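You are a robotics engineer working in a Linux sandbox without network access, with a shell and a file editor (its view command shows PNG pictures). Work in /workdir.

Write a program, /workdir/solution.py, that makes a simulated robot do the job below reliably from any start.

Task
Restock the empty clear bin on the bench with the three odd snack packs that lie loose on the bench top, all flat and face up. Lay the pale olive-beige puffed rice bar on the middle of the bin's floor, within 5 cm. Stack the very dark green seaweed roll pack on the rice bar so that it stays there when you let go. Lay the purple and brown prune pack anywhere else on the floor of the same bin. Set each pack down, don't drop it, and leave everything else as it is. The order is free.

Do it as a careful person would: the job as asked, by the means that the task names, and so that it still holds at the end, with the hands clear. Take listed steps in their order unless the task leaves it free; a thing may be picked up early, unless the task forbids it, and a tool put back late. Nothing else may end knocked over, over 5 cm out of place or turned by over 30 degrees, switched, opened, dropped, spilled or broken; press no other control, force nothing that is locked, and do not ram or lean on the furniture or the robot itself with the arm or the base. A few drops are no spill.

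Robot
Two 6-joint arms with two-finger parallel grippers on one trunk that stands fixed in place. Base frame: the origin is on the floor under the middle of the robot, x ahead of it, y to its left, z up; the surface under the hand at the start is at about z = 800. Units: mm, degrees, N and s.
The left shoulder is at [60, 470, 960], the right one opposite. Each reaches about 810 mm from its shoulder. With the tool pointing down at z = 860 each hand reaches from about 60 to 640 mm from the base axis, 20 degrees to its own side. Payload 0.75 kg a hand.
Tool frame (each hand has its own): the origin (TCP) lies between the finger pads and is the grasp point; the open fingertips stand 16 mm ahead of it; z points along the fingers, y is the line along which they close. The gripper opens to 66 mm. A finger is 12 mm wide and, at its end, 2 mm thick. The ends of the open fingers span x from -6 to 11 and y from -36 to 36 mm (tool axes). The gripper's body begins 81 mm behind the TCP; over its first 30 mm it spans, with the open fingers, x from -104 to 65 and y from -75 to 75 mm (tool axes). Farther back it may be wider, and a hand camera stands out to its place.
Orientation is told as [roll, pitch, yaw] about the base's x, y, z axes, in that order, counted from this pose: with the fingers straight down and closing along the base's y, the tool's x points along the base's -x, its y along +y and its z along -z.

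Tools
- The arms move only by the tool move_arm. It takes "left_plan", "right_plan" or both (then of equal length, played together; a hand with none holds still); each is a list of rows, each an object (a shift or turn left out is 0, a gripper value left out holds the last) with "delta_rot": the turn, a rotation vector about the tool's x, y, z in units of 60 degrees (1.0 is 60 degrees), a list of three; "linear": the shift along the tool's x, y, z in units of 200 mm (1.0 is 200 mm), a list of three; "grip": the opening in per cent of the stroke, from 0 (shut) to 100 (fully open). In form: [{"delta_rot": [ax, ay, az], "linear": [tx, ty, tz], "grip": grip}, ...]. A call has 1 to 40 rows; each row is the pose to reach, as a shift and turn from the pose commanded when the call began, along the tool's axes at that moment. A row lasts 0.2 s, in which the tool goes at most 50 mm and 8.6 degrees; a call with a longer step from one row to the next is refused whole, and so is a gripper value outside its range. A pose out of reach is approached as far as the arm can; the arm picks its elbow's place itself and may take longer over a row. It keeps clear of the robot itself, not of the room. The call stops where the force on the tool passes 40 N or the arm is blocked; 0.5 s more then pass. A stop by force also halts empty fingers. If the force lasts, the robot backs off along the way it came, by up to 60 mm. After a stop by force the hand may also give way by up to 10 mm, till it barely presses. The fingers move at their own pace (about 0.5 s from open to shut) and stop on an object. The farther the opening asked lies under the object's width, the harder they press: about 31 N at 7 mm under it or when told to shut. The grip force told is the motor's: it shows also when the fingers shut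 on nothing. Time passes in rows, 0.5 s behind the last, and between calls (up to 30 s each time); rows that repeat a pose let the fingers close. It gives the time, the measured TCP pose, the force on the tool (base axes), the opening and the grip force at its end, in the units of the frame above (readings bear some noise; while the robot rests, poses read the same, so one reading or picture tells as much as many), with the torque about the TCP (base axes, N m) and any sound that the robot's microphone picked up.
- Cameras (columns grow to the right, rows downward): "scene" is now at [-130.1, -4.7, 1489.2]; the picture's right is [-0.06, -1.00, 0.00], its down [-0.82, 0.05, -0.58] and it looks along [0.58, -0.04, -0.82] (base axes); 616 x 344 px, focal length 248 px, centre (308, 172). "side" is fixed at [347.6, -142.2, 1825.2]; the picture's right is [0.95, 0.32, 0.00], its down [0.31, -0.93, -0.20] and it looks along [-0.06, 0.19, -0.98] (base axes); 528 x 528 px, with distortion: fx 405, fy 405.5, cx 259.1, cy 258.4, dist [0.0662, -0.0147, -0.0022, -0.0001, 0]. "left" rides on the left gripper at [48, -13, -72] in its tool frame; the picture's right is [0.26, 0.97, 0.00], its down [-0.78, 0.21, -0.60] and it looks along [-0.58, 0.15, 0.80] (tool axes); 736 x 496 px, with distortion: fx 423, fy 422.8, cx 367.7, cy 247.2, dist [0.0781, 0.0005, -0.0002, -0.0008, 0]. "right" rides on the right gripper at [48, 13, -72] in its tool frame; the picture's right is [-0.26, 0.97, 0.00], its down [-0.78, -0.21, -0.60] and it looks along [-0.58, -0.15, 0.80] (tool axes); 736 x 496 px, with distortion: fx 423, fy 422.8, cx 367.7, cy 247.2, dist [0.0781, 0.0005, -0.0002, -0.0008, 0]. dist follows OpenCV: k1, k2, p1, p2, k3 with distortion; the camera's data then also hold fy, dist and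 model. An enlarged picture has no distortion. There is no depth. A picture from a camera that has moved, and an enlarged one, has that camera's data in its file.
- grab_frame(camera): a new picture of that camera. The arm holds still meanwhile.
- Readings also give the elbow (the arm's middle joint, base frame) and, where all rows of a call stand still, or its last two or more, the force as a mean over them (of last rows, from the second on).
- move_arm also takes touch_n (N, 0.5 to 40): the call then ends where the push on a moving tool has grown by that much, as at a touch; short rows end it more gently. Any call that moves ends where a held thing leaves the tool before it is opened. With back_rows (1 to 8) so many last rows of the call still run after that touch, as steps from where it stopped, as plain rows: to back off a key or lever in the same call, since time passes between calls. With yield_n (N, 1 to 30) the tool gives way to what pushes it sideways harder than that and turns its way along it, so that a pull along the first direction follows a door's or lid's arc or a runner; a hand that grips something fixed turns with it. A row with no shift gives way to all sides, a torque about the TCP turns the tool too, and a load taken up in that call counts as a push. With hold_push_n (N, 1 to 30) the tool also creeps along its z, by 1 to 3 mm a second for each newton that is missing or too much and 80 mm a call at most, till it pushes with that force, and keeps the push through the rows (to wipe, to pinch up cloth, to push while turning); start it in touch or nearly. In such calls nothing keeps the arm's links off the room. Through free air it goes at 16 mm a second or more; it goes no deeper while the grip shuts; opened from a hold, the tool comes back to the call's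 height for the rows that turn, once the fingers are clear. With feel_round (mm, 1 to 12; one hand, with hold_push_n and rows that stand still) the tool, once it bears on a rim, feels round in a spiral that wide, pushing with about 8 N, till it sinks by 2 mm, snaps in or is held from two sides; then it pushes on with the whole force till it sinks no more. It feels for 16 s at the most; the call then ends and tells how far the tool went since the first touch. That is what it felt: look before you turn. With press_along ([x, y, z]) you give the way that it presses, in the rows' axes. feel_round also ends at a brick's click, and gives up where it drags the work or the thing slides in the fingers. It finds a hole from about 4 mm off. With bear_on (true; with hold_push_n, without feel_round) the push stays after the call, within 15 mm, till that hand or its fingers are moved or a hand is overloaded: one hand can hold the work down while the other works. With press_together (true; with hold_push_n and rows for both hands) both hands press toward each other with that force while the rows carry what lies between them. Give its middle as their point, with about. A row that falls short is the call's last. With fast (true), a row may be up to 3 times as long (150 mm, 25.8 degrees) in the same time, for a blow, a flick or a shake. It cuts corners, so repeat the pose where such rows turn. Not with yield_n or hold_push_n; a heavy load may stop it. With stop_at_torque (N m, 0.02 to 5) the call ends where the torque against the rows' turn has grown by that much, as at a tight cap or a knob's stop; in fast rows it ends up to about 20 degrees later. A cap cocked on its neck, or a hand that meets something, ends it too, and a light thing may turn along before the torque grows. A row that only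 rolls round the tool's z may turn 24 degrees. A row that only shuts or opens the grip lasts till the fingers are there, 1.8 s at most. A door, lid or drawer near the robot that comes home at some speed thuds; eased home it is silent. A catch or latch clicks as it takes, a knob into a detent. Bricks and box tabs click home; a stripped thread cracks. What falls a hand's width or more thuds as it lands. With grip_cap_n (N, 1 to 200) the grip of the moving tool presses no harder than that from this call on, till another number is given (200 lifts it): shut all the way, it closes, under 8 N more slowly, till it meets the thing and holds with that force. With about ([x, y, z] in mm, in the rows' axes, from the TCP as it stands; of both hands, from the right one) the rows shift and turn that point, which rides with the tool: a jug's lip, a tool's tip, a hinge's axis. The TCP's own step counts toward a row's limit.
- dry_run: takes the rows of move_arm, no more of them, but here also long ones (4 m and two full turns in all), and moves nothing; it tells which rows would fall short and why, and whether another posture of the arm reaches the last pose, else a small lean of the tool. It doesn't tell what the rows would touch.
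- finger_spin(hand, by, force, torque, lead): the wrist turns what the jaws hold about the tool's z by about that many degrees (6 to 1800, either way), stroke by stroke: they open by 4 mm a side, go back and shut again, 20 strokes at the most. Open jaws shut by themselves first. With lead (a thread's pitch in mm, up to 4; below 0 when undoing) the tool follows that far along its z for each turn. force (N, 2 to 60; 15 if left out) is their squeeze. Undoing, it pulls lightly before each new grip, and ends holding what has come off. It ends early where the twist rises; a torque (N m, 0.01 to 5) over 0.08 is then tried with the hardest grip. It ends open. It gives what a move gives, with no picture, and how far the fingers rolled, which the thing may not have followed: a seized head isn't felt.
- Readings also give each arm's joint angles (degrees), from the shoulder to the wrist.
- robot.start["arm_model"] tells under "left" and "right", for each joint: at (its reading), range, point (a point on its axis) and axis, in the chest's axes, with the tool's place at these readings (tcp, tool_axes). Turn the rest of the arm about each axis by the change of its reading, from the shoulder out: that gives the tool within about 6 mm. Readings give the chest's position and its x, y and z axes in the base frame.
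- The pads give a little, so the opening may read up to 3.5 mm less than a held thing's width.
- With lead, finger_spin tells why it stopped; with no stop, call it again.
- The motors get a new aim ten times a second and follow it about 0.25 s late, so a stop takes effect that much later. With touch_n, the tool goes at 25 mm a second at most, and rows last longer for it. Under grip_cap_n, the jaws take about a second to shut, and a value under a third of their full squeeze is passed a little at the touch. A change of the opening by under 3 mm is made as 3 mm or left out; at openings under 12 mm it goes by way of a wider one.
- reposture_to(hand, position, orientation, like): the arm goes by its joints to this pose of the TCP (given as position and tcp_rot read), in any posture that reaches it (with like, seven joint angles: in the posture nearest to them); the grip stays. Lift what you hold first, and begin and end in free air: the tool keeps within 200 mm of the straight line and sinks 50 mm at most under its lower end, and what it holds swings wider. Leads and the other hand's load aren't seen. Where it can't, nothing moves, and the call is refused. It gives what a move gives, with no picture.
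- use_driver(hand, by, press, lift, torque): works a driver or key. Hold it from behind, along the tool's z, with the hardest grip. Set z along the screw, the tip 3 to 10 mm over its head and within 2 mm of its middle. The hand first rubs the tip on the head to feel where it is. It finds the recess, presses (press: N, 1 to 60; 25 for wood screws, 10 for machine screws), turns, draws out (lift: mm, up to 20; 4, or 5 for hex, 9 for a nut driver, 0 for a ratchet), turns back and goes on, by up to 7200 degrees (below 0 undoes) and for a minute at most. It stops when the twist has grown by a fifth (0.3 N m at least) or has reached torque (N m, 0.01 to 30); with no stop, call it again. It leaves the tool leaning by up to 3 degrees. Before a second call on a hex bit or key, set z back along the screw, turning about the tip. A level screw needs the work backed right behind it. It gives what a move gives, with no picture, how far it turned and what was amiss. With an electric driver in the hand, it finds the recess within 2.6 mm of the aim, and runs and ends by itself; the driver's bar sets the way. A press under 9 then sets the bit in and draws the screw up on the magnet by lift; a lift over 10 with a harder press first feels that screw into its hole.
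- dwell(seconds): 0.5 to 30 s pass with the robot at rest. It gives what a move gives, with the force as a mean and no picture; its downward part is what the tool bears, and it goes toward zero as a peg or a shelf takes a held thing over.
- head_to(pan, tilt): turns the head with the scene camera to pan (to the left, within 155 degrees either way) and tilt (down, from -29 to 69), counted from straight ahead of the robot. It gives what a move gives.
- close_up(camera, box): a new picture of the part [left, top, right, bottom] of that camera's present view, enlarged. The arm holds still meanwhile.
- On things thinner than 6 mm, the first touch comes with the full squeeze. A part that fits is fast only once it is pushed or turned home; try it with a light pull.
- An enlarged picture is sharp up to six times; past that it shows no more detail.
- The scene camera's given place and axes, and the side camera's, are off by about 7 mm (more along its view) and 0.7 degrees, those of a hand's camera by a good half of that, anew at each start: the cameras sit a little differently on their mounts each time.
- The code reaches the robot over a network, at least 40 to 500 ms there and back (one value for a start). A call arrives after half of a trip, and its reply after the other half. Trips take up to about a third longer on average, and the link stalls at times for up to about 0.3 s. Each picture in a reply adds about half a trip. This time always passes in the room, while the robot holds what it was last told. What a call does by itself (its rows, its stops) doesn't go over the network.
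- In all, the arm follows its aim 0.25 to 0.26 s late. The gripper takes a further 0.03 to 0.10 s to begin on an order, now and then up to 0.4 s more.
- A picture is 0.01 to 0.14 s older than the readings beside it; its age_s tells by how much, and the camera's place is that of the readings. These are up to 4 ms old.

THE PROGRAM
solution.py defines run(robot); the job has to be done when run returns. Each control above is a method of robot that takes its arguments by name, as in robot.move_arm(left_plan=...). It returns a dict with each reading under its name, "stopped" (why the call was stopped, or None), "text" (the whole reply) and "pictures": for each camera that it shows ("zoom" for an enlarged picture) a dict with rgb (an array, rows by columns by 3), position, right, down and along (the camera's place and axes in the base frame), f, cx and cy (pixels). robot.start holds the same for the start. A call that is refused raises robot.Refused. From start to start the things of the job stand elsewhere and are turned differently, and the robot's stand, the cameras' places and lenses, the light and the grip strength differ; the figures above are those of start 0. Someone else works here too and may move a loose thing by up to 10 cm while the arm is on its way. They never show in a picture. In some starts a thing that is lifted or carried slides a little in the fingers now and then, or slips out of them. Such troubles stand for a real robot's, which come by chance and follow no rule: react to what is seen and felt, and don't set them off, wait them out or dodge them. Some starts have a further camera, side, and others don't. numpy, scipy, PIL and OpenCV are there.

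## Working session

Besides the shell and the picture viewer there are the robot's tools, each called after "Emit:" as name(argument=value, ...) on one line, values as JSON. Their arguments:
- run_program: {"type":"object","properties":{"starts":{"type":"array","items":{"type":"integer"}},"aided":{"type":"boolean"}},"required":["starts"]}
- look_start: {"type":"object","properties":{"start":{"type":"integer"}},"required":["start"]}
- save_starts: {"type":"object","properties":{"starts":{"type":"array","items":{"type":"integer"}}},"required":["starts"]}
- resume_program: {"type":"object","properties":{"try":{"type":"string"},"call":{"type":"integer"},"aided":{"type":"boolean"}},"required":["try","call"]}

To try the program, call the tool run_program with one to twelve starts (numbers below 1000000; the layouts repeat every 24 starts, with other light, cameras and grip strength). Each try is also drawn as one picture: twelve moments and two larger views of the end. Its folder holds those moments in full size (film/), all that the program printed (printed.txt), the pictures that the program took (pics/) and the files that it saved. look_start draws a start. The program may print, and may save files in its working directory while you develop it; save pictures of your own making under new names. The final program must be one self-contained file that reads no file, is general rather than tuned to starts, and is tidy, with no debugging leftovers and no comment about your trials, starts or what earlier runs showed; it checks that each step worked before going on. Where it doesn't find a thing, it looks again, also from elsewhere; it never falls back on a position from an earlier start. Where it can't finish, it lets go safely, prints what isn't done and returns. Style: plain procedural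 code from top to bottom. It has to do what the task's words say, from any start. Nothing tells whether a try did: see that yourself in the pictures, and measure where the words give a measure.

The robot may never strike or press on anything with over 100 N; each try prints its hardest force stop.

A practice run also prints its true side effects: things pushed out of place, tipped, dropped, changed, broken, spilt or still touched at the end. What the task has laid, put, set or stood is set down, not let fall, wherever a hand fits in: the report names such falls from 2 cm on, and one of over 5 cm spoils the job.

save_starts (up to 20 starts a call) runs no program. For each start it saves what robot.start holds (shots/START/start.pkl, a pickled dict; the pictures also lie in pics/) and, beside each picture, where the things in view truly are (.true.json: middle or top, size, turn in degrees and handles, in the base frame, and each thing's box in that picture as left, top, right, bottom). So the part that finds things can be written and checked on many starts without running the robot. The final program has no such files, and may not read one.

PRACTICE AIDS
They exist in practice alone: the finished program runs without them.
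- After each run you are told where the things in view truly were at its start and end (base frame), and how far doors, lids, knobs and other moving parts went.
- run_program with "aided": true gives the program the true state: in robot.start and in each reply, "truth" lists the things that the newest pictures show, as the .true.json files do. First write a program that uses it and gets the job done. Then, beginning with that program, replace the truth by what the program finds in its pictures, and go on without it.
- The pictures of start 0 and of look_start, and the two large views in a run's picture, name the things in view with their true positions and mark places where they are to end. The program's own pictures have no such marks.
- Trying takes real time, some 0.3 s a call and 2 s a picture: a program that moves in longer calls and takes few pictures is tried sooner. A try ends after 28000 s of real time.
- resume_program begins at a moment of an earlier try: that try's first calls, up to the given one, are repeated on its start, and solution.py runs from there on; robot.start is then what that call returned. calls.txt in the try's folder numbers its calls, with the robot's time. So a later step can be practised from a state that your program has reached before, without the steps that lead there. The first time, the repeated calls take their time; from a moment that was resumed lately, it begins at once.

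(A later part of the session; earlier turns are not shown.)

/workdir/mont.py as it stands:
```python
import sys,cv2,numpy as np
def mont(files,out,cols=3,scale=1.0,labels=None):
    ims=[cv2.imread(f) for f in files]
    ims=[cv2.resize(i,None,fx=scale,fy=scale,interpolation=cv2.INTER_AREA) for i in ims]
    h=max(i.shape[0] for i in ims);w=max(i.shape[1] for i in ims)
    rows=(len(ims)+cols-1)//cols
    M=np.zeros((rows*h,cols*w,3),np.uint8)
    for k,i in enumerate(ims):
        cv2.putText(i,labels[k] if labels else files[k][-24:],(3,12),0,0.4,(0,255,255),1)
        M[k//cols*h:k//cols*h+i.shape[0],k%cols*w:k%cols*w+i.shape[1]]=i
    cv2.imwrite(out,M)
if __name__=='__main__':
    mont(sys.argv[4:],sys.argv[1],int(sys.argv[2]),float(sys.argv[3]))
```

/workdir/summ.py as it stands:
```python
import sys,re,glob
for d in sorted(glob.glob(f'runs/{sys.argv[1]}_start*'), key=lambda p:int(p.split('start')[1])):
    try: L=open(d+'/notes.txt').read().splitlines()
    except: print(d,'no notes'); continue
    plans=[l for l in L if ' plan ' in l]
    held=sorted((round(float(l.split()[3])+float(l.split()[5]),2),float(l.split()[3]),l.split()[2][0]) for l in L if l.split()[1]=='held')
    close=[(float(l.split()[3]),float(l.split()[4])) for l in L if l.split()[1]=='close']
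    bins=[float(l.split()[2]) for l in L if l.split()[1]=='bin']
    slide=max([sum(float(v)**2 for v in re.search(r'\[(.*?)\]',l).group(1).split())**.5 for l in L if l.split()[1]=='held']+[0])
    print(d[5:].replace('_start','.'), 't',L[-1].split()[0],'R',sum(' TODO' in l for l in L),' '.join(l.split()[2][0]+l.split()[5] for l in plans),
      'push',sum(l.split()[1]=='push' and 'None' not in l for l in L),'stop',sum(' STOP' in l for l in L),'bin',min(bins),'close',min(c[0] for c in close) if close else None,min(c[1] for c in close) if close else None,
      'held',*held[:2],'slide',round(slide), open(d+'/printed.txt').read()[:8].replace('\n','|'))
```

Emit:
run_program(starts=[3,13,14,15,16,17,18,19,20,21,22,23], aided=true)

```text
start 3: the program ran to its end; ended at 225 s after 207 calls; force stops 0; side effects: prune was dropped, not set down; picture: runs/015_start3/film.png
truly, at the start (base frame, mm): puffed rice bar middle [312.0, 306.0, 814.0], turned -128.0 degrees; egg yolk cake bin top [359.0, 62.0, 804.0], turned 91.0 degrees; seaweed roll pack middle [402.0, -272.0, 811.0], turned -68.0 degrees; prune pack middle [303.0, -233.0, 811.0], turned -84.0 degrees; egg yolk cake bin middle [360.0, 62.0, 862.0], turned 91.0 degrees; bayberry key middle [621.0, 65.0, 880.0], slid to -0.0 (shut 0.0, open 2.0); egg cake key middle [621.0, 107.0, 880.0], slid to -0.0 (shut 0.0, open 2.0); cracker key middle [621.0, 23.0, 880.0], slid to -0.0 (shut 0.0, open 2.0); ginger key middle [621.0, 149.0, 880.0], slid to -0.0 (shut 0.0, open 2.0); tare key middle [621.0, -19.0, 880.0], slid to -0.0 (shut 0.0, open 2.0); wafer key middle [621.0, 191.0, 880.0], slid to -0.0 (shut 0.0, open 2.0); print key middle [621.0, -61.0, 880.0], slid to -0.0 (shut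 0.0, open 2.0); bayberry sachet middle [565.0, -187.0, 812.0], turned -86.0 degrees; egg cake pack middle [556.0, -288.0, 819.0], turned -93.0 degrees; bayberry sachet middle [540.0, 338.0, 849.0], turned 173.0 degrees; bayberry sachet middle [553.0, 333.0, 825.0], turned -91.0 degrees
truly, at the end (base frame, mm): puffed rice bar middle [340.0, 56.0, 816.0]; egg yolk cake bin top [359.0, 62.0, 804.0], turned 91.0 degrees; seaweed roll pack middle [342.0, 53.0, 836.0]; prune pack middle [454.0, 69.0, 813.0]; bayberry sachet middle [567.0, 449.0, 880.0], turned 61.0 degrees; bayberry sachet middle [589.0, 466.0, 897.0], turned -92.0 degrees; bayberry sachet middle [563.0, 434.0, 846.0], turned -149.0 degrees; bayberry sachet middle [540.0, 338.0, 849.0], turned 173.0 degrees; bayberry sachet middle [624.0, 450.0, 905.0], turned -74.0 degrees; paper bag middle [590.0, -500.0, 890.0]; bayberry sachet middle [569.0, 452.0, 813.0], turned 68.0 degrees; bayberry sachet middle [602.0, 346.0, 888.0], turned 150.0 degrees; bayberry sachet middle [553.0, 333.0, 825.0], turned -91.0 degrees; bayberry sachet middle [657.0, 467.0, 905.0], turned 88.0 degrees; bayberry sachet middle [604.0, 333.0, 848.0], turned 100.0 degrees; bayberry sachet middle [644.0, 338.0, 909.0], turned -176.0 degrees
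truly, parts that move: bayberry key slides from 0 (shut) to 2 (open) mm: -0 at the start, -0 to -0 on the way, -0 at the end; egg cake key slides from 0 (shut) to 2 (open) mm: -0 at the start, -0 to -0 on the way, -0 at the end; cracker key slides from 0 (shut) to 2 (open) mm: -0 at the start, -0 to -0 on the way, -0 at the end; ginger key slides from 0 (shut) to 2 (open) mm: -0 at the start, -0 to -0 on the way, -0 at the end; tare key slides from 0 (shut) to 2 (open) mm: -0 at the start, -0 to -0 on the way, -0 at the end; wafer key slides from 0 (shut) to 2 (open) mm: -0 at the start, -0 to -0 on the way, -0 at the end; print key slides from 0 (shut) to 2 (open) mm: -0 at the start, -0 to -0 on the way, -0 at the end; top middle bench drawer slides from 0 (shut) to 400 (open) mm: 0 at the start, 0 to 0 on the way, 0 at the end
Done: the three packs lie in the bin as asked.

start 13: the program ran to its end; ended at 266 s after 238 calls; force stops 0; side effects: prune was dropped, not set down; picture: runs/015_start13/film.png
truly, at the start (base frame, mm): puffed rice bar middle [512.0, 241.0, 814.0], turned 7.0 degrees; egg yolk cake bin top [419.0, 68.0, 804.0], turned 85.0 degrees; seaweed roll pack middle [480.0, -207.0, 811.0], turned -73.0 degrees; prune pack middle [348.0, -184.0, 811.0], turned -136.0 degrees; egg yolk cake bin middle [420.0, 68.0, 862.0], turned 85.0 degrees; egg cake key middle [671.0, 157.0, 880.0], slid to -0.0 (shut 0.0, open 2.0); ginger key middle [671.0, 199.0, 880.0], slid to -0.0 (shut 0.0, open 2.0); bayberry key middle [671.0, 115.0, 880.0], slid to -0.0 (shut 0.0, open 2.0); wafer key middle [671.0, 241.0, 880.0], slid to -0.0 (shut 0.0, open 2.0); cracker key middle [671.0, 73.0, 880.0], slid to -0.0 (shut 0.0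, open 2.0); bayberry sachet middle [590.0, 388.0, 849.0], turned 173.0 degrees; tare key middle [671.0, 31.0, 880.0], slid to -0.0 (shut 0.0, open 2.0); bayberry sachet middle [603.0, 383.0, 825.0], turned -91.0 degrees; bayberry sachet middle [615.0, -137.0, 812.0], turned -86.0 degrees; print key middle [671.0, -11.0, 880.0], slid to -0.0 (shut 0.0, open 2.0); egg cake pack middle [606.0, -238.0, 819.0], turned -93.0 degrees
truly, at the end (base frame, mm): puffed rice bar middle [434.0, 86.0, 815.0]; egg yolk cake bin top [419.0, 68.0, 804.0], turned 85.0 degrees; seaweed roll pack middle [436.0, 81.0, 836.0]; prune pack middle [326.0, 58.0, 813.0]; bayberry sachet middle [617.0, 499.0, 880.0], turned 61.0 degrees; bayberry sachet middle [590.0, 388.0, 849.0], turned 173.0 degrees; bayberry sachet middle [639.0, 516.0, 897.0], turned -92.0 degrees; bayberry sachet middle [613.0, 484.0, 846.0], turned -149.0 degrees; bayberry sachet middle [603.0, 383.0, 825.0], turned -91.0 degrees; bayberry sachet middle [652.0, 396.0, 888.0], turned 150.0 degrees; bayberry sachet middle [674.0, 500.0, 905.0], turned -74.0 degrees; paper bag middle [640.0, -450.0, 890.0]; bayberry sachet middle [651.0, 501.0, 858.0], turned 82.0 degrees; bayberry sachet middle [619.0, 502.0, 813.0], turned 68.0 degrees; bayberry sachet middle [654.0, 383.0, 848.0], turned 100.0 degrees; bayberry sachet middle [636.0, 401.0, 814.0], turned -144.0 degrees
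truly, parts that move: egg cake key slides from 0 (shut) to 2 (open) mm: -0 at the start, -0 to -0 on the way, -0 at the end; ginger key slides from 0 (shut) to 2 (open) mm: -0 at the start, -0 to -0 on the way, -0 at the end; bayberry key slides from 0 (shut) to 2 (open) mm: -0 at the start, -0 to -0 on the way, -0 at the end; wafer key slides from 0 (shut) to 2 (open) mm: -0 at the start, -0 to -0 on the way, -0 at the end; cracker key slides from 0 (shut) to 2 (open) mm: -0 at the start, -0 to -0 on the way, -0 at the end; tare key slides from 0 (shut) to 2 (open) mm: -0 at the start, -0 to -0 on the way, -0 at the end; print key slides from 0 (shut) to 2 (open) mm: -0 at the start, -0 to -0 on the way, -0 at the end; top middle bench drawer slides from 0 (shut) to 400 (open) mm: 0 at the start, 0 to 0 on the way, 0 at the end
Done: the three packs lie in the bin as asked.

start 14: the program ran to its end; ended at 202 s after 165 calls; force stops 0; side effects: none; picture: runs/015_start14/film.png
truly, at the start (base frame, mm): puffed rice bar middle [372.0, 195.0, 814.0], turned -55.0 degrees; egg yolk cake bin top [408.0, -56.0, 804.0], turned 92.0 degrees; seaweed roll pack middle [496.0, -334.0, 811.0], turned -103.0 degrees; prune pack middle [352.0, -380.0, 811.0], turned 53.0 degrees; egg yolk cake bin middle [409.0, -56.0, 862.0], turned 92.0 degrees; egg cake pack middle [606.0, -338.0, 819.0], turned -93.0 degrees; bayberry key middle [671.0, 15.0, 880.0], slid to -0.0 (shut 0.0, open 2.0); cracker key middle [671.0, -27.0, 880.0], slid to -0.0 (shut 0.0, open 2.0); bayberry sachet middle [615.0, -237.0, 812.0], turned -86.0 degrees; egg cake key middle [671.0, 57.0, 880.0], slid to -0.0 (shut 0.0, open 2.0); tare key middle [671.0, -69.0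, 880.0], slid to -0.0 (shut 0.0, open 2.0); ginger key middle [671.0, 99.0, 880.0], slid to -0.0 (shut 0.0, open 2.0); print key middle [671.0, -111.0, 880.0], slid to -0.0 (shut 0.0, open 2.0); wafer key middle [671.0, 141.0, 880.0], slid to -0.0 (shut 0.0, open 2.0); returns tray middle [650.0, -295.0, 815.0], turned -90.0 degrees
truly, at the end (base frame, mm): puffed rice bar middle [378.0, -58.0, 816.0]; egg yolk cake bin top [408.0, -56.0, 804.0], turned 92.0 degrees; seaweed roll pack middle [379.0, -59.0, 836.0]; prune pack middle [487.0, -64.0, 813.0]; bayberry sachet middle [617.0, 399.0, 880.0], turned 61.0 degrees; bayberry sachet middle [639.0, 416.0, 897.0], turned -92.0 degrees; bayberry sachet middle [613.0, 384.0, 846.0], turned -149.0 degrees; bayberry sachet middle [590.0, 288.0, 849.0], turned 173.0 degrees; bayberry sachet middle [674.0, 400.0, 905.0], turned -74.0 degrees; bayberry sachet middle [651.0, 401.0, 858.0], turned 82.0 degrees; bayberry sachet middle [620.0, 402.0, 813.0], turned 68.0 degrees; paper bag middle [640.0, -550.0, 890.0]; bayberry sachet middle [603.0, 283.0, 825.0], turned -91.0 degrees; egg cake pack middle [606.0, -338.0, 819.0], turned -93.0 degrees; bayberry sachet middle [652.0, 295.0, 888.0], turned 150.0 degrees; bayberry sachet middle [707.0, 417.0, 905.0], turned 88.0 degrees
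truly, parts that move: bayberry key slides from 0 (shut) to 2 (open) mm: -0 at the start, -0 to -0 on the way, -0 at the end; cracker key slides from 0 (shut) to 2 (open) mm: -0 at the start, -0 to -0 on the way, -0 at the end; egg cake key slides from 0 (shut) to 2 (open) mm: -0 at the start, -0 to -0 on the way, -0 at the end; tare key slides from 0 (shut) to 2 (open) mm: -0 at the start, -0 to -0 on the way, -0 at the end; ginger key slides from 0 (shut) to 2 (open) mm: -0 at the start, -0 to -0 on the way, -0 at the end; print key slides from 0 (shut) to 2 (open) mm: -0 at the start, -0 to -0 on the way, -0 at the end; wafer key slides from 0 (shut) to 2 (open) mm: -0 at the start, -0 to -0 on the way, -0 at the end; top middle bench drawer slides from 0 (shut) to 400 (open) mm: 0 at the start, 0 to 0 on the way, 0 at the end
Done: the three packs lie in the bin as asked.

start 15: the program ran to its end; ended at 226 s after 193 calls; force stops 0; side effects: none; picture: runs/015_start15/film.png
truly, at the start (base frame, mm): puffed rice bar middle [458.0, 184.0, 814.0], turned 79.0 degrees; egg yolk cake bin top [400.0, 0.0, 804.0], turned -90.0 degrees; seaweed roll pack middle [441.0, -241.0, 811.0], turned 117.0 degrees; prune pack middle [280.0, -331.0, 811.0], turned -159.0 degrees; egg yolk cake bin middle [398.0, 0.0, 862.0], turned -90.0 degrees; bayberry key middle [621.0, 65.0, 880.0], slid to -0.0 (shut 0.0, open 2.0); egg cake key middle [621.0, 107.0, 880.0], slid to -0.0 (shut 0.0, open 2.0); cracker key middle [621.0, 23.0, 880.0], slid to -0.0 (shut 0.0, open 2.0); ginger key middle [621.0, 149.0, 880.0], slid to -0.0 (shut 0.0, open 2.0); tare key middle [621.0, -19.0, 880.0], slid to -0.0 (shut 0.0, open 2.0); wafer key middle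 [621.0, 191.0, 880.0], slid to -0.0 (shut 0.0, open 2.0); egg cake pack middle [556.0, -288.0, 819.0], turned -93.0 degrees; print key middle [621.0, -61.0, 880.0], slid to -0.0 (shut 0.0, open 2.0); bayberry sachet middle [565.0, -187.0, 812.0], turned -86.0 degrees; bayberry sachet middle [540.0, 338.0, 849.0], turned 173.0 degrees; returns tray middle [600.0, -245.0, 815.0], turned -90.0 degrees
truly, at the end (base frame, mm): puffed rice bar middle [425.0, 13.0, 815.0]; egg yolk cake bin top [400.0, 0.0, 804.0], turned -90.0 degrees; seaweed roll pack middle [421.0, 7.0, 835.0]; prune pack middle [330.0, -2.0, 813.0]; bayberry sachet middle [567.0, 449.0, 880.0], turned 61.0 degrees; bayberry sachet middle [589.0, 466.0, 897.0], turned -92.0 degrees; bayberry sachet middle [563.0, 434.0, 846.0], turned -149.0 degrees; bayberry sachet middle [540.0, 338.0, 849.0], turned 173.0 degrees; bayberry sachet middle [624.0, 450.0, 905.0], turned -74.0 degrees; bayberry sachet middle [601.0, 451.0, 858.0], turned 82.0 degrees; bayberry sachet middle [602.0, 345.0, 888.0], turned 150.0 degrees; paper bag middle [590.0, -500.0, 890.0]; bayberry sachet middle [553.0, 333.0, 825.0], turned -91.0 degrees; bayberry sachet middle [657.0, 467.0, 905.0], turned 88.0 degrees; bayberry sachet middle [604.0, 333.0, 848.0], turned 100.0 degrees; bayberry sachet middle [587.0, 351.0, 814.0], turned -144.0 degrees
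truly, parts that move: bayberry key slides from 0 (shut) to 2 (open) mm: -0 at the start, -0 to -0 on the way, -0 at the end; egg cake key slides from 0 (shut) to 2 (open) mm: -0 at the start, -0 to -0 on the way, -0 at the end; cracker key slides from 0 (shut) to 2 (open) mm: -0 at the start, -0 to -0 on the way, -0 at the end; ginger key slides from 0 (shut) to 2 (open) mm: -0 at the start, -0 to -0 on the way, -0 at the end; tare key slides from 0 (shut) to 2 (open) mm: -0 at the start, -0 to -0 on the way, -0 at the end; wafer key slides from 0 (shut) to 2 (open) mm: -0 at the start, -0 to -0 on the way, -0 at the end; print key slides from 0 (shut) to 2 (open) mm: -0 at the start, -0 to -0 on the way, -0 at the end; top middle bench drawer slides from 0 (shut) to 400 (open) mm: 0 at the start, 0 to 0 on the way, 0 at the end
Done: the three packs lie in the bin as asked.

start 16: the program ran to its end; ended at 206 s after 163 calls; force stops 0; side effects: none; picture: runs/015_start16/film.png
truly, at the start (base frame, mm): puffed rice bar middle [302.0, 325.0, 814.0], turned 134.0 degrees; egg yolk cake bin top [400.0, 0.0, 804.0], turned -90.0 degrees; seaweed roll pack middle [409.0, -311.0, 811.0], turned -10.0 degrees; prune pack middle [327.0, -196.0, 811.0], turned -87.0 degrees; egg yolk cake bin middle [398.0, 0.0, 862.0], turned -90.0 degrees; bayberry key middle [621.0, 65.0, 880.0], slid to -0.0 (shut 0.0, open 2.0); egg cake key middle [621.0, 107.0, 880.0], slid to -0.0 (shut 0.0, open 2.0); cracker key middle [621.0, 23.0, 880.0], slid to -0.0 (shut 0.0, open 2.0); ginger key middle [621.0, 149.0, 880.0], slid to -0.0 (shut 0.0, open 2.0); tare key middle [621.0, -19.0, 880.0], slid to -0.0 (shut 0.0, open 2.0); wafer key middle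 [621.0, 191.0, 880.0], slid to -0.0 (shut 0.0, open 2.0); print key middle [621.0, -61.0, 880.0], slid to -0.0 (shut 0.0, open 2.0); bayberry sachet middle [540.0, 338.0, 849.0], turned 173.0 degrees; bayberry sachet middle [553.0, 333.0, 825.0], turned -91.0 degrees; bayberry sachet middle [565.0, -187.0, 812.0], turned -86.0 degrees; bayberry sachet middle [602.0, 345.0, 888.0], turned 150.0 degrees
truly, at the end (base frame, mm): puffed rice bar middle [384.0, -9.0, 815.0]; egg yolk cake bin top [401.0, -3.0, 804.0], turned -90.0 degrees; seaweed roll pack middle [387.0, -11.0, 836.0]; prune pack middle [455.0, 21.0, 815.0]; bayberry sachet middle [567.0, 449.0, 880.0], turned 61.0 degrees; bayberry sachet middle [589.0, 466.0, 897.0], turned -92.0 degrees; bayberry sachet middle [563.0, 434.0, 846.0], turned -149.0 degrees; bayberry sachet middle [540.0, 338.0, 849.0], turned 173.0 degrees; bayberry sachet middle [624.0, 450.0, 905.0], turned -74.0 degrees; bayberry sachet middle [602.0, 345.0, 888.0], turned 150.0 degrees; paper bag middle [590.0, -500.0, 890.0]; bayberry sachet middle [553.0, 333.0, 825.0], turned -91.0 degrees; bayberry sachet middle [657.0, 467.0, 905.0], turned 88.0 degrees; bayberry sachet middle [604.0, 333.0, 848.0], turned 100.0 degrees; bayberry sachet middle [644.0, 338.0, 909.0], turned -176.0 degrees; egg cake pack middle [556.0, -288.0, 819.0], turned -93.0 degrees
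truly, parts that move: bayberry key slides from 0 (shut) to 2 (open) mm: -0 at the start, -0 to -0 on the way, -0 at the end; egg cake key slides from 0 (shut) to 2 (open) mm: -0 at the start, -0 to -0 on the way, -0 at the end; cracker key slides from 0 (shut) to 2 (open) mm: -0 at the start, -0 to -0 on the way, -0 at the end; ginger key slides from 0 (shut) to 2 (open) mm: -0 at the start, -0 to -0 on the way, -0 at the end; tare key slides from 0 (shut) to 2 (open) mm: -0 at the start, -0 to -0 on the way, -0 at the end; wafer key slides from 0 (shut) to 2 (open) mm: -0 at the start, -0 to -0 on the way, -0 at the end; print key slides from 0 (shut) to 2 (open) mm: -0 at the start, -0 to -0 on the way, -0 at the end; top middle bench drawer slides from 0 (shut) to 400 (open) mm: 0 at the start, 0 to 0 on the way, 0 at the end
Done: the three packs lie in the bin as asked.

start 17: the program ran to its end; ended at 194 s after 173 calls; force stops 0; side effects: none; picture: runs/015_start17/film.png
truly, at the start (base frame, mm): puffed rice bar middle [386.0, 235.0, 814.0], turned -59.0 degrees; egg yolk cake bin top [450.0, 50.0, 804.0], turned -90.0 degrees; seaweed roll pack middle [464.0, -261.0, 811.0], turned 99.0 degrees; prune pack middle [351.0, -246.0, 811.0], turned 17.0 degrees; egg yolk cake bin middle [448.0, 50.0, 862.0], turned -90.0 degrees; egg cake pack middle [606.0, -238.0, 819.0], turned -93.0 degrees; paper bag middle [640.0, -450.0, 890.0]; bayberry sachet middle [615.0, -137.0, 812.0], turned -86.0 degrees; returns tray middle [650.0, -195.0, 815.0], turned -90.0 degrees; soda cracker pack middle [695.0, -240.0, 816.0], turned -88.0 degrees; cracker key middle [671.0, 73.0, 880.0], slid to -0.0 (shut 0.0, open 2.0); bayberry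 key middle [671.0, 115.0, 880.0], slid to -0.0 (shut 0.0, open 2.0); tare key middle [671.0, 31.0, 880.0], slid to -0.0 (shut 0.0, open 2.0); egg cake key middle [671.0, 157.0, 880.0], slid to -0.0 (shut 0.0, open 2.0); print key middle [671.0, -11.0, 880.0], slid to -0.0 (shut 0.0, open 2.0); ginger key middle [671.0, 199.0, 880.0], slid to -0.0 (shut 0.0, open 2.0)
truly, at the end (base frame, mm): puffed rice bar middle [481.0, 37.0, 815.0]; egg yolk cake bin top [450.0, 50.0, 804.0], turned -90.0 degrees; seaweed roll pack middle [479.0, 38.0, 835.0]; prune pack middle [385.0, 63.0, 813.0]; bayberry sachet middle [617.0, 499.0, 880.0], turned 61.0 degrees; bayberry sachet middle [590.0, 388.0, 849.0], turned 173.0 degrees; bayberry sachet middle [639.0, 516.0, 897.0], turned -92.0 degrees; bayberry sachet middle [613.0, 484.0, 846.0], turned -149.0 degrees; bayberry sachet middle [603.0, 383.0, 825.0], turned -91.0 degrees; bayberry sachet middle [652.0, 396.0, 888.0], turned 150.0 degrees; paper bag middle [640.0, -450.0, 890.0]; bayberry sachet middle [674.0, 500.0, 905.0], turned -74.0 degrees; bayberry sachet middle [654.0, 383.0, 848.0], turned 100.0 degrees; bayberry sachet middle [694.0, 388.0, 909.0], turned -176.0 degrees; bayberry sachet middle [707.0, 517.0, 905.0], turned 88.0 degrees; bayberry sachet middle [714.0, 373.0, 923.0], turned -93.0 degrees
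truly, parts that move: cracker key slides from 0 (shut) to 2 (open) mm: -0 at the start, -0 to -0 on the way, -0 at the end; bayberry key slides from 0 (shut) to 2 (open) mm: -0 at the start, -0 to -0 on the way, -0 at the end; tare key slides from 0 (shut) to 2 (open) mm: -0 at the start, -0 to -0 on the way, -0 at the end; egg cake key slides from 0 (shut) to 2 (open) mm: -0 at the start, -0 to -0 on the way, -0 at the end; print key slides from 0 (shut) to 2 (open) mm: -0 at the start, -0 to -0 on the way, -0 at the end; ginger key slides from 0 (shut) to 2 (open) mm: -0 at the start, -0 to -0 on the way, -0 at the end; wafer key slides from 0 (shut) to 2 (open) mm: -0 at the start, -0 to -0 on the way, -0 at the end; top middle bench drawer slides from 0 (shut) to 400 (open) mm: 0 at the start, 0 to 0 on the way, 0 at the end
Done: the three packs lie in the bin as asked.

start 18: the program ran to its end; ended at 289 s after 240 calls; force stops 2, the hardest at 40 N; side effects: none; picture: runs/015_start18/film.png
truly, at the start (base frame, mm): puffed rice bar middle [333.0, 266.0, 814.0], turned 50.0 degrees; egg yolk cake bin top [400.0, 50.0, 804.0], turned -90.0 degrees; seaweed roll pack middle [391.0, -147.0, 811.0], turned 141.0 degrees; prune pack middle [251.0, -138.0, 811.0], turned -94.0 degrees; egg yolk cake bin middle [399.0, 50.0, 862.0], turned -90.0 degrees; bayberry key middle [621.0, 115.0, 880.0], slid to -0.0 (shut 0.0, open 2.0); egg cake key middle [621.0, 157.0, 880.0], slid to -0.0 (shut 0.0, open 2.0); cracker key middle [621.0, 73.0, 880.0], slid to -0.0 (shut 0.0, open 2.0); ginger key middle [621.0, 199.0, 880.0], slid to -0.0 (shut 0.0, open 2.0); egg cake pack middle [556.0, -238.0, 819.0], turned -93.0 degrees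; tare key middle [621.0, 31.0, 880.0], slid to -0.0 (shut 0.0, open 2.0); bayberry sachet middle [565.0, -137.0, 812.0], turned -86.0 degrees; wafer key middle [621.0, 241.0, 880.0], slid to -0.0 (shut 0.0, open 2.0); print key middle [621.0, -11.0, 880.0], slid to -0.0 (shut 0.0, open 2.0); returns tray middle [600.0, -195.0, 815.0], turned -90.0 degrees; bayberry sachet middle [540.0, 388.0, 849.0], turned 173.0 degrees
truly, at the end (base frame, mm): puffed rice bar middle [385.0, 64.0, 815.0]; egg yolk cake bin top [400.0, 50.0, 804.0], turned -90.0 degrees; seaweed roll pack middle [390.0, 65.0, 836.0]; prune pack middle [489.0, 71.0, 813.0]; bayberry sachet middle [567.0, 499.0, 880.0], turned 61.0 degrees; bayberry sachet middle [540.0, 388.0, 849.0], turned 173.0 degrees; bayberry sachet middle [589.0, 516.0, 897.0], turned -92.0 degrees; bayberry sachet middle [563.0, 484.0, 846.0], turned -149.0 degrees; bayberry sachet middle [602.0, 395.0, 888.0], turned 150.0 degrees; bayberry sachet middle [553.0, 383.0, 825.0], turned -91.0 degrees; paper bag middle [590.0, -450.0, 890.0]; bayberry sachet middle [624.0, 500.0, 905.0], turned -74.0 degrees; bayberry sachet middle [601.0, 501.0, 858.0], turned 82.0 degrees; bayberry sachet middle [570.0, 502.0, 813.0], turned 68.0 degrees; bayberry sachet middle [604.0, 383.0, 848.0], turned 100.0 degrees; bayberry sachet middle [644.0, 388.0, 909.0], turned -176.0 degrees
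truly, parts that move: bayberry key slides from 0 (shut) to 2 (open) mm: -0 at the start, -0 to -0 on the way, -0 at the end; egg cake key slides from 0 (shut) to 2 (open) mm: -0 at the start, -0 to -0 on the way, -0 at the end; cracker key slides from 0 (shut) to 2 (open) mm: -0 at the start, -0 to -0 on the way, -0 at the end; ginger key slides from 0 (shut) to 2 (open) mm: -0 at the start, -0 to -0 on the way, -0 at the end; tare key slides from 0 (shut) to 2 (open) mm: -0 at the start, -0 to -0 on the way, -0 at the end; wafer key slides from 0 (shut) to 2 (open) mm: -0 at the start, -0 to -0 on the way, -0 at the end; print key slides from 0 (shut) to 2 (open) mm: -0 at the start, -0 to -0 on the way, -0 at the end; top middle bench drawer slides from 0 (shut) to 400 (open) mm: 0 at the start, 0 to 0 on the way, 0 at the end
Done: the three packs lie in the bin as asked.

start 19: the program ran to its end; ended at 273 s after 237 calls; force stops 0; side effects: prune was dropped, not set down; picture: runs/015_start19/film.png
truly, at the start (base frame, mm): puffed rice bar middle [399.0, 268.0, 814.0], turned 124.0 degrees; egg yolk cake bin top [377.0, 37.0, 804.0], turned -109.0 degrees; seaweed roll pack middle [338.0, -264.0, 811.0], turned -13.0 degrees; prune pack middle [258.0, -379.0, 811.0], turned -108.0 degrees; egg yolk cake bin middle [376.0, 37.0, 862.0], turned -109.0 degrees; egg cake key middle [621.0, 57.0, 880.0], slid to -0.0 (shut 0.0, open 2.0); ginger key middle [621.0, 99.0, 880.0], slid to -0.0 (shut 0.0, open 2.0); bayberry key middle [621.0, 15.0, 880.0], slid to -0.0 (shut 0.0, open 2.0); wafer key middle [621.0, 141.0, 880.0], slid to -0.0 (shut 0.0, open 2.0); cracker key middle [621.0, -27.0, 880.0], slid to -0.0 (shut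 0.0, open 2.0); tare key middle [621.0, -69.0, 880.0], slid to -0.0 (shut 0.0, open 2.0); bayberry sachet middle [540.0, 288.0, 849.0], turned 173.0 degrees; print key middle [621.0, -111.0, 880.0], slid to -0.0 (shut 0.0, open 2.0); bayberry sachet middle [553.0, 283.0, 825.0], turned -91.0 degrees; bayberry sachet middle [602.0, 296.0, 888.0], turned 150.0 degrees; bayberry sachet middle [604.0, 283.0, 848.0], turned 100.0 degrees
truly, at the end (base frame, mm): puffed rice bar middle [410.0, 41.0, 815.0]; egg yolk cake bin top [377.0, 37.0, 804.0], turned -109.0 degrees; seaweed roll pack middle [412.0, 40.0, 836.0]; prune pack middle [315.0, 41.0, 813.0]; bayberry sachet middle [567.0, 399.0, 880.0], turned 61.0 degrees; bayberry sachet middle [589.0, 416.0, 897.0], turned -92.0 degrees; bayberry sachet middle [563.0, 384.0, 846.0], turned -149.0 degrees; bayberry sachet middle [624.0, 400.0, 905.0], turned -74.0 degrees; bayberry sachet middle [540.0, 288.0, 849.0], turned 173.0 degrees; bayberry sachet middle [601.0, 401.0, 858.0], turned 82.0 degrees; bayberry sachet middle [569.0, 402.0, 813.0], turned 68.0 degrees; paper bag middle [590.0, -550.0, 890.0]; bayberry sachet middle [602.0, 296.0, 888.0], turned 150.0 degrees; egg cake pack middle [556.0, -338.0, 819.0], turned -93.0 degrees; bayberry sachet middle [657.0, 417.0, 905.0], turned 88.0 degrees; bayberry sachet middle [553.0, 283.0, 825.0], turned -91.0 degrees
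truly, parts that move: egg cake key slides from 0 (shut) to 2 (open) mm: -0 at the start, -0 to -0 on the way, -0 at the end; ginger key slides from 0 (shut) to 2 (open) mm: -0 at the start, -0 to -0 on the way, -0 at the end; bayberry key slides from 0 (shut) to 2 (open) mm: -0 at the start, -0 to -0 on the way, -0 at the end; wafer key slides from 0 (shut) to 2 (open) mm: -0 at the start, -0 to -0 on the way, -0 at the end; cracker key slides from 0 (shut) to 2 (open) mm: -0 at the start, -0 to -0 on the way, -0 at the end; tare key slides from 0 (shut) to 2 (open) mm: -0 at the start, -0 to -0 on the way, -0 at the end; print key slides from 0 (shut) to 2 (open) mm: -0 at the start, -0 to -0 on the way, -0 at the end; top middle bench drawer slides from 0 (shut) to 400 (open) mm: 0 at the start, 0 to 0 on the way, 0 at the end
Done: the three packs lie in the bin as asked.

start 20: the program ran to its end; ended at 402 s after 286 calls; force stops 0; side effects: none; picture: runs/015_start20/film.png
truly, at the start (base frame, mm): puffed rice bar middle [316.0, 235.0, 814.0], turned 82.0 degrees; egg yolk cake bin top [450.0, -50.0, 804.0], turned -90.0 degrees; seaweed roll pack middle [464.0, -306.0, 811.0], turned -46.0 degrees; prune pack middle [327.0, -220.0, 811.0], turned -23.0 degrees; egg yolk cake bin middle [448.0, -50.0, 862.0], turned -90.0 degrees; egg cake key middle [671.0, 57.0, 880.0], slid to -0.0 (shut 0.0, open 2.0); ginger key middle [671.0, 99.0, 880.0], slid to -0.0 (shut 0.0, open 2.0); bayberry key middle [671.0, 15.0, 880.0], slid to -0.0 (shut 0.0, open 2.0); wafer key middle [671.0, 141.0, 880.0], slid to -0.0 (shut 0.0, open 2.0); bayberry sachet middle [590.0, 288.0, 849.0], turned 173.0 degrees; cracker key middle [671.0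, -27.0, 880.0], slid to -0.0 (shut 0.0, open 2.0); bayberry sachet middle [603.0, 283.0, 825.0], turned -91.0 degrees; tare key middle [671.0, -69.0, 880.0], slid to -0.0 (shut 0.0, open 2.0); print key middle [671.0, -111.0, 880.0], slid to -0.0 (shut 0.0, open 2.0); bayberry sachet middle [652.0, 295.0, 888.0], turned 150.0 degrees; bayberry sachet middle [654.0, 283.0, 848.0], turned 100.0 degrees
truly, at the end (base frame, mm): puffed rice bar middle [426.0, -60.0, 816.0]; egg yolk cake bin top [450.0, -52.0, 804.0], turned -90.0 degrees; seaweed roll pack middle [425.0, -53.0, 836.0]; prune pack middle [542.0, -36.0, 813.0]; bayberry sachet middle [617.0, 399.0, 880.0], turned 61.0 degrees; bayberry sachet middle [639.0, 416.0, 897.0], turned -92.0 degrees; bayberry sachet middle [613.0, 384.0, 846.0], turned -149.0 degrees; bayberry sachet middle [590.0, 288.0, 849.0], turned 173.0 degrees; bayberry sachet middle [674.0, 400.0, 905.0], turned -74.0 degrees; paper bag middle [640.0, -550.0, 890.0]; bayberry sachet middle [603.0, 283.0, 825.0], turned -91.0 degrees; bayberry sachet middle [652.0, 295.0, 888.0], turned 150.0 degrees; egg cake pack middle [606.0, -338.0, 819.0], turned -93.0 degrees; bayberry sachet middle [707.0, 417.0, 905.0], turned 88.0 degrees
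truly, parts that move: egg cake key slides from 0 (shut) to 2 (open) mm: -0 at the start, -0 to -0 on the way, -0 at the end; ginger key slides from 0 (shut) to 2 (open) mm: -0 at the start, -0 to -0 on the way, -0 at the end; bayberry key slides from 0 (shut) to 2 (open) mm: -0 at the start, -0 to -0 on the way, -0 at the end; wafer key slides from 0 (shut) to 2 (open) mm: -0 at the start, -0 to -0 on the way, -0 at the end; cracker key slides from 0 (shut) to 2 (open) mm: -0 at the start, -0 to -0 on the way, -0 at the end; tare key slides from 0 (shut) to 2 (open) mm: -0 at the start, -0 to -0 on the way, -0 at the end; print key slides from 0 (shut) to 2 (open) mm: -0 at the start, -0 to -0 on the way, -0 at the end; top middle bench drawer slides from 0 (shut) to 400 (open) mm: 0 at the start, 0 to 0 on the way, 0 at the end
Done: the three packs lie in the bin as asked.

start 21: the program ran to its end; ended at 265 s after 187 calls; force stops 0; side effects: none; picture: runs/015_start21/film.png
truly, at the start (base frame, mm): puffed rice bar middle [341.0, 271.0, 814.0], turned 148.0 degrees; egg yolk cake bin top [389.0, -55.0, 804.0], turned -90.0 degrees; seaweed roll pack middle [402.0, -325.0, 811.0], turned -92.0 degrees; prune pack middle [301.0, -385.0, 811.0], turned 95.0 degrees; egg cake pack middle [556.0, -338.0, 819.0], turned -93.0 degrees; egg yolk cake bin middle [388.0, -55.0, 862.0], turned -90.0 degrees; paper bag middle [590.0, -550.0, 890.0]; returns tray middle [600.0, -295.0, 815.0], turned -90.0 degrees; bayberry sachet middle [565.0, -237.0, 812.0], turned -86.0 degrees; soda cracker pack middle [645.0, -340.0, 816.0], turned -88.0 degrees; print key middle [621.0, -111.0, 880.0], slid to -0.0 (shut 0.0, open 2.0); tare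 key middle [621.0, -69.0, 880.0], slid to -0.0 (shut 0.0, open 2.0); bayberry key middle [621.0, 15.0, 880.0], slid to -0.0 (shut 0.0, open 2.0); egg cake key middle [621.0, 57.0, 880.0], slid to -0.0 (shut 0.0, open 2.0); cracker key middle [621.0, -27.0, 880.0], slid to -0.0 (shut 0.0, open 2.0); ginger key middle [621.0, 99.0, 880.0], slid to -0.0 (shut 0.0, open 2.0)
truly, at the end (base frame, mm): puffed rice bar middle [406.0, -50.0, 816.0]; egg yolk cake bin top [389.0, -55.0, 804.0], turned -90.0 degrees; seaweed roll pack middle [409.0, -51.0, 836.0]; prune pack middle [292.0, -75.0, 813.0]; bayberry sachet middle [567.0, 399.0, 880.0], turned 61.0 degrees; bayberry sachet middle [589.0, 416.0, 897.0], turned -92.0 degrees; bayberry sachet middle [563.0, 384.0, 846.0], turned -149.0 degrees; bayberry sachet middle [624.0, 400.0, 905.0], turned -74.0 degrees; bayberry sachet middle [601.0, 401.0, 858.0], turned 82.0 degrees; bayberry sachet middle [540.0, 288.0, 849.0], turned 173.0 degrees; bayberry sachet middle [569.0, 402.0, 813.0], turned 68.0 degrees; paper bag middle [590.0, -550.0, 890.0]; bayberry sachet middle [602.0, 296.0, 888.0], turned 150.0 degrees; bayberry sachet middle [657.0, 417.0, 905.0], turned 88.0 degrees; egg cake pack middle [556.0, -338.0, 819.0], turned -93.0 degrees; bayberry sachet middle [553.0, 283.0, 825.0], turned -91.0 degrees
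truly, parts that move: print key slides from 0 (shut) to 2 (open) mm: -0 at the start, -0 to -0 on the way, -0 at the end; tare key slides from 0 (shut) to 2 (open) mm: -0 at the start, -0 to -0 on the way, -0 at the end; bayberry key slides from 0 (shut) to 2 (open) mm: -0 at the start, -0 to -0 on the way, -0 at the end; egg cake key slides from 0 (shut) to 2 (open) mm: -0 at the start, -0 to -0 on the way, -0 at the end; cracker key slides from 0 (shut) to 2 (open) mm: -0 at the start, -0 to -0 on the way, -0 at the end; ginger key slides from 0 (shut) to 2 (open) mm: -0 at the start, -0 to -0 on the way, -0 at the end; top middle bench drawer slides from 0 (shut) to 400 (open) mm: 0 at the start, 0 to 0 on the way, 0 at the end; wafer key slides from 0 (shut) to 2 (open) mm: -0 at the start, -0 to -0 on the way, -0 at the end
Done: the three packs lie in the bin as asked.

start 22: the program ran to its end; ended at 232 s after 177 calls; force stops 0; side effects: none; picture: runs/015_start22/film.png
truly, at the start (base frame, mm): puffed rice bar middle [284.0, 210.0, 814.0], turned -106.0 degrees; egg yolk cake bin top [400.0, 0.0, 804.0], turned -90.0 degrees; seaweed roll pack middle [406.0, -304.0, 811.0], turned 10.0 degrees; prune pack middle [267.0, -304.0, 811.0], turned 41.0 degrees; egg yolk cake bin middle [398.0, 0.0, 862.0], turned -90.0 degrees; cracker key middle [621.0, 23.0, 880.0], slid to -0.0 (shut 0.0, open 2.0); tare key middle [621.0, -19.0, 880.0], slid to -0.0 (shut 0.0, open 2.0); bayberry key middle [621.0, 65.0, 880.0], slid to -0.0 (shut 0.0, open 2.0); print key middle [621.0, -61.0, 880.0], slid to -0.0 (shut 0.0, open 2.0); egg cake key middle [621.0, 107.0, 880.0], slid to -0.0 (shut 0.0, open 2.0); ginger key middle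 [621.0, 149.0, 880.0], slid to -0.0 (shut 0.0, open 2.0); egg cake pack middle [556.0, -288.0, 819.0], turned -93.0 degrees; bayberry sachet middle [565.0, -187.0, 812.0], turned -86.0 degrees; wafer key middle [621.0, 191.0, 880.0], slid to -0.0 (shut 0.0, open 2.0); returns tray middle [600.0, -245.0, 815.0], turned -90.0 degrees; soda cracker pack middle [645.0, -290.0, 816.0], turned -88.0 degrees
truly, at the end (base frame, mm): puffed rice bar middle [382.0, -16.0, 816.0]; egg yolk cake bin top [400.0, 0.0, 804.0], turned -90.0 degrees; seaweed roll pack middle [381.0, -14.0, 837.0]; prune pack middle [481.0, 31.0, 813.0]; bayberry sachet middle [567.0, 449.0, 880.0], turned 61.0 degrees; bayberry sachet middle [589.0, 466.0, 897.0], turned -92.0 degrees; bayberry sachet middle [563.0, 434.0, 846.0], turned -149.0 degrees; bayberry sachet middle [540.0, 338.0, 849.0], turned 173.0 degrees; bayberry sachet middle [624.0, 450.0, 905.0], turned -74.0 degrees; paper bag middle [590.0, -500.0, 890.0]; bayberry sachet middle [602.0, 345.0, 888.0], turned 150.0 degrees; bayberry sachet middle [553.0, 333.0, 825.0], turned -91.0 degrees; bayberry sachet middle [657.0, 467.0, 905.0], turned 88.0 degrees; bayberry sachet middle [604.0, 333.0, 848.0], turned 100.0 degrees; bayberry sachet middle [644.0, 338.0, 909.0], turned -176.0 degrees; egg cake pack middle [556.0, -288.0, 819.0], turned -93.0 degrees
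truly, parts that move: cracker key slides from 0 (shut) to 2 (open) mm: -0 at the start, -0 to -0 on the way, -0 at the end; tare key slides from 0 (shut) to 2 (open) mm: -0 at the start, -0 to -0 on the way, -0 at the end; bayberry key slides from 0 (shut) to 2 (open) mm: -0 at the start, -0 to -0 on the way, -0 at the end; print key slides from 0 (shut) to 2 (open) mm: -0 at the start, -0 to -0 on the way, -0 at the end; egg cake key slides from 0 (shut) to 2 (open) mm: -0 at the start, -0 to -0 on the way, -0 at the end; ginger key slides from 0 (shut) to 2 (open) mm: -0 at the start, -0 to -0 on the way, -0 at the end; wafer key slides from 0 (shut) to 2 (open) mm: -0 at the start, -0 to -0 on the way, -0 at the end; top middle bench drawer slides from 0 (shut) to 400 (open) mm: 0 at the start, 0 to 0 on the way, 0 at the end
Done: the three packs lie in the bin as asked.

start 23: the program ran to its end; ended at 285 s after 207 calls; force stops 0; side effects: none; picture: runs/015_start23/film.png
truly, at the start (base frame, mm): puffed rice bar middle [293.0, 360.0, 814.0], turned 70.0 degrees; egg yolk cake bin top [394.0, 114.0, 804.0], turned -93.0 degrees; seaweed roll pack middle [432.0, -130.0, 811.0], turned 37.0 degrees; prune pack middle [277.0, -291.0, 811.0], turned 114.0 degrees; egg yolk cake bin middle [393.0, 114.0, 862.0], turned -93.0 degrees; bayberry sachet middle [565.0, -137.0, 812.0], turned -86.0 degrees; egg cake pack middle [556.0, -238.0, 819.0], turned -93.0 degrees; print key middle [621.0, -11.0, 880.0], slid to -0.0 (shut 0.0, open 2.0); returns tray middle [600.0, -195.0, 815.0], turned -90.0 degrees; tare key middle [621.0, 31.0, 880.0], slid to -0.0 (shut 0.0, open 2.0); cracker key middle [621.0, 73.0, 880.0], slid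 to -0.0 (shut 0.0, open 2.0); egg cake key middle [621.0, 157.0, 880.0], slid to -0.0 (shut 0.0, open 2.0); ginger key middle [621.0, 199.0, 880.0], slid to -0.0 (shut 0.0, open 2.0); bayberry key middle [621.0, 115.0, 880.0], slid to -0.0 (shut 0.0, open 2.0); wafer key middle [621.0, 241.0, 880.0], slid to -0.0 (shut 0.0, open 2.0); soda cracker pack middle [645.0, -240.0, 816.0], turned -88.0 degrees
truly, at the end (base frame, mm): puffed rice bar middle [410.0, 130.0, 816.0]; egg yolk cake bin top [394.0, 105.0, 804.0], turned -93.0 degrees; seaweed roll pack middle [410.0, 126.0, 836.0]; prune pack middle [315.0, 131.0, 813.0]; bayberry sachet middle [567.0, 499.0, 880.0], turned 61.0 degrees; bayberry sachet middle [540.0, 388.0, 849.0], turned 173.0 degrees; bayberry sachet middle [589.0, 516.0, 897.0], turned -92.0 degrees; bayberry sachet middle [563.0, 484.0, 846.0], turned -149.0 degrees; bayberry sachet middle [602.0, 396.0, 888.0], turned 150.0 degrees; bayberry sachet middle [553.0, 383.0, 825.0], turned -91.0 degrees; paper bag middle [590.0, -450.0, 890.0]; bayberry sachet middle [624.0, 500.0, 905.0], turned -74.0 degrees; bayberry sachet middle [601.0, 501.0, 858.0], turned 82.0 degrees; bayberry sachet middle [569.0, 502.0, 813.0], turned 68.0 degrees; bayberry sachet middle [604.0, 383.0, 848.0], turned 100.0 degrees; bayberry sachet middle [644.0, 388.0, 909.0], turned -176.0 degrees
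truly, parts that move: print key slides from 0 (shut) to 2 (open) mm: -0 at the start, -0 to -0 on the way, -0 at the end; tare key slides from 0 (shut) to 2 (open) mm: -0 at the start, -0 to -0 on the way, -0 at the end; cracker key slides from 0 (shut) to 2 (open) mm: -0 at the start, -0 to -0 on the way, -0 at the end; egg cake key slides from 0 (shut) to 2 (open) mm: -0 at the start, -0 to -0 on the way, -0 at the end; ginger key slides from 0 (shut) to 2 (open) mm: -0 at the start, -0 to -0 on the way, -0 at the end; bayberry key slides from 0 (shut) to 2 (open) mm: -0 at the start, -0 to -0 on the way, -0 at the end; wafer key slides from 0 (shut) to 2 (open) mm: -0 at the start, -0 to -0 on the way, -0 at the end; top middle bench drawer slides from 0 (shut) to 400 (open) mm: 0 at the start, 0 to 0 on the way, 0 at the end
Done: the three packs lie in the bin as asked.
```

```bash
cd /workdir && python summ.py 015; for s in 3 13 19; do echo "== $s"; grep "plan prune\|held prune\|at grasp\|drift right\|STOP" runs/015_start$s/notes.txt | sed -n '2,7p' | cut -c1-150; done; grep -B5 -A2 STOP runs/015_start18/notes.txt | cut -c1-210
f=""; for s in 3 13 19; do for n in $(grep "held prune" runs/015_start$s/notes.txt | head -3 | sed 's/.*#//'); do f="$f runs/015_start$s/$(printf n%03d.jpg $n)"; done; done; python mont.py my/a.png 3 0.6 $f
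```

```text
015.3 t 221 R 5 r0.03 p0.14 p0.14 s0.03 push 0 stop 0 bin 0.95 close 0.35 0.83 held (0.33, 0.19, 'p') (0.51, 0.15, 'p') slide 13 Done: th
015.13 t 263 R 7 r0.55 r0.08 p0.2 p0.23 p0.26 s0.09 push 1 stop 0 bin 0.94 close 0.01 0.21 held (0.29, 0.12, 'p') (0.49, 0.14, 'p') slide 21 Done: th
015.14 t 197 R 4 r0.05 p0.04 s0.08 push 0 stop 0 bin 0.89 close 0.44 0.88 held (1.29, 0.6, 's') (1.31, 0.6, 's') slide 4 Done: th
015.15 t 222 R 5 r0.04 r0.05 p0.08 s0.1 push 0 stop 0 bin 0.93 close 0.2 0.0 held (1.13, 0.64, 'p') (1.14, 0.67, 'p') slide 6 Done: th
015.16 t 202 R 4 r0.04 p0.1 s0.04 push 0 stop 0 bin 0.88 close 0.33 0.8 held (0.69, 0.35, 's') (1.01, 0.47, 'p') slide 6 Done: th
015.17 t 190 R 4 r0.31 p0.1 s0.15 push 1 stop 0 bin 0.92 close 0.29 0.6 held (1.28, 0.56, 's') (1.29, 0.58, 's') slide 10 Done: th
015.18 t 286 R 6 r0.05 r0.09 r0.09 p0.44 s0.03 push 1 stop 2 bin 0.97 close 0.22 0.2 held (0.93, 0.12, 'r') (1.03, 0.17, 'r') slide 20 Done: th
015.19 t 269 R 6 r0.05 p0.07 p0.05 p0.95 s0.03 push 0 stop 0 bin 0.93 close 0.4 0.8 held (0.28, 0.17, 'p') (0.42, 0.22, 'p') slide 21 Done: th
015.20 t 395 R 7 r0.03 p0.41 p0.59 p0.1 p0.11 s0.02 push 2 stop 0 bin 0.93 close 0.29 0.83 held (0.4, 0.19, 'p') (0.45, 0.26, 'p') slide 15 Done: th
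015.21 t 259 R 5 r0.05 r0.07 p0.1 s0.02 push 0 stop 0 bin 0.94 close 0.26 0.2 held (1.06, 0.53, 'p') (1.06, 0.54, 's') slide 4 Done: th
015.22 t 226 R 4 r0.03 p0.06 s0.04 push 0 stop 0 bin 0.92 close 0.42 0.71 held (1.44, 0.74, 'r') (1.46, 0.78, 'r') slide 4 Done: th
015.23 t 280 R 5 r0.03 p0.17 p0.14 s0.21 s0.14 push 0 stop 0 bin 0.94 close 0.33 0.39 held (0.46, 0.21, 'p') (1.15, 0.5, 'p') slide 17 Done: th
== 3
60 plan prune aside risk 0.14 0.14 0.08 ('right', 30, 0) [-72. -24.] 30 210
76 drift right [10.3 2.8 1.8 -9. 0. ]
81 at grasp [-0.5 -0.4 -1.4 0. -0.2 -0.1] [1.5, 3.3, 3.1]
88 held prune 0.79 like 0.60 [ 1. -0. 2.] 0.0 T(299, -239, 954) inhand [ 3. 4. 13.] est [ 2. 1. 12.] #21
94 held prune 0.19 like 0.14 [10. 3. -8.] 0.1 T(415, 71, 816) inhand [ 78. 0. 137.] est [12. 3. 2.] #22
101 plan prune aside risk 0.14 0.14 0.03 ('left', -10, 180) [-84. -12.] -10 0
== 13
91 plan prune aside risk 0.2 0.2 0.0 ('right', 10, 180) [ 84. -24.] 30 300
112 plan prune aside risk 0.23 0.23 0.03 ('right', 10, 180) [ 84. -24.] 30 300
128 drift right [-1.6 -8.8 -1.5 -0. 0. ]
132 at grasp [ 0.7 -0.3 0.3 0. -0.1 -0.2] [-7.1, -3.5, 5.1]
140 held prune 0.12 like 0.17 [-2. 4. 2.] 0.0 T(358, -264, 809) inhand [ 20. 4. 158.] est [ 0. 5. 14.] #35
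146 plan prune aside risk 0.26 0.26 0.06 ('right', 10, 180) [ 84. -24.] 30 300
== 19
67 plan prune aside risk 0.07 0.07 0.0 ('right', 10, 180) [-72. 0.] 10 135
82 drift right [-5.4 -1.5 -1.6 3. 0. ]
86 at grasp [-0.8 0.4 -1.4 0. -0.1 0.2] [2.9, 0.8, 7.8]
94 held prune 0.22 like 0.20 [-13. 2. 3.] 0.0 T(253, -378, 809) inhand [ 15. -6. 161.] est [-11. 1. 13.] #21
101 plan prune aside risk 0.05 0.05 0.0 ('right', 10, 0) [-72. 0.] 10 135
120 drift right [4.2 6.6 0.3 2.5 0. ]
178 at grasp [ 0.5 2.8 2.2 -0.2 0.3 0.2] [-0.9, -1.5, 5.1]
186 held prune 0.77 like 0.65 [0. 0. 2.] 0.6 T(247, -144, 948) inhand [ 6. -1. 15.] est [ 5. 0. 15.] #40
189 held prune 0.66 like 0.71 [0. 0. 4.] 0.6 T(474, 56, 961) inhand [ 6. -4. 16.] est [ 5. 0. 17.] #41
189 bin 0.97 [406.8 41. -1.5] T(400.0, 50.0, 0.0) #42
195 held prune 0.65 like 0.70 [1. 1. 2.] 0.2 T(489, 70, 853) inhand [ 6. -3. 17.] est [ 6. 1. 14.] #43
201 STOP right stopped in row 2 (right hand): the force on the tool passed its limit at 40 N (the readings are from after the stop); the commanded pose is now the measured one [484. 70. 826. 0. 29. 57.] [-18.7,
201 down [-2.4 -2.7 -1.8 0.1 -0.9 -0. ] [-18.7, -21.9, -0.9] T(489, 71, 813)
206 STOP right stopped in row 2 (right hand): the force on the tool passed its limit at 40 N (the readings are from after the stop); the commanded pose is now the measured one [464. 47. 977. 1. 28. 57.] [-15.0,
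211 bin 0.99 [410.9 41. -1. ] T(400.0, 50.0, 0.0) #44
211 scene seaweed 0.62 1.00 1.00 dz 12 [ 400.5 -160.3 811. 141.1 2.5] T(391, -147, 811, 141) #45
```

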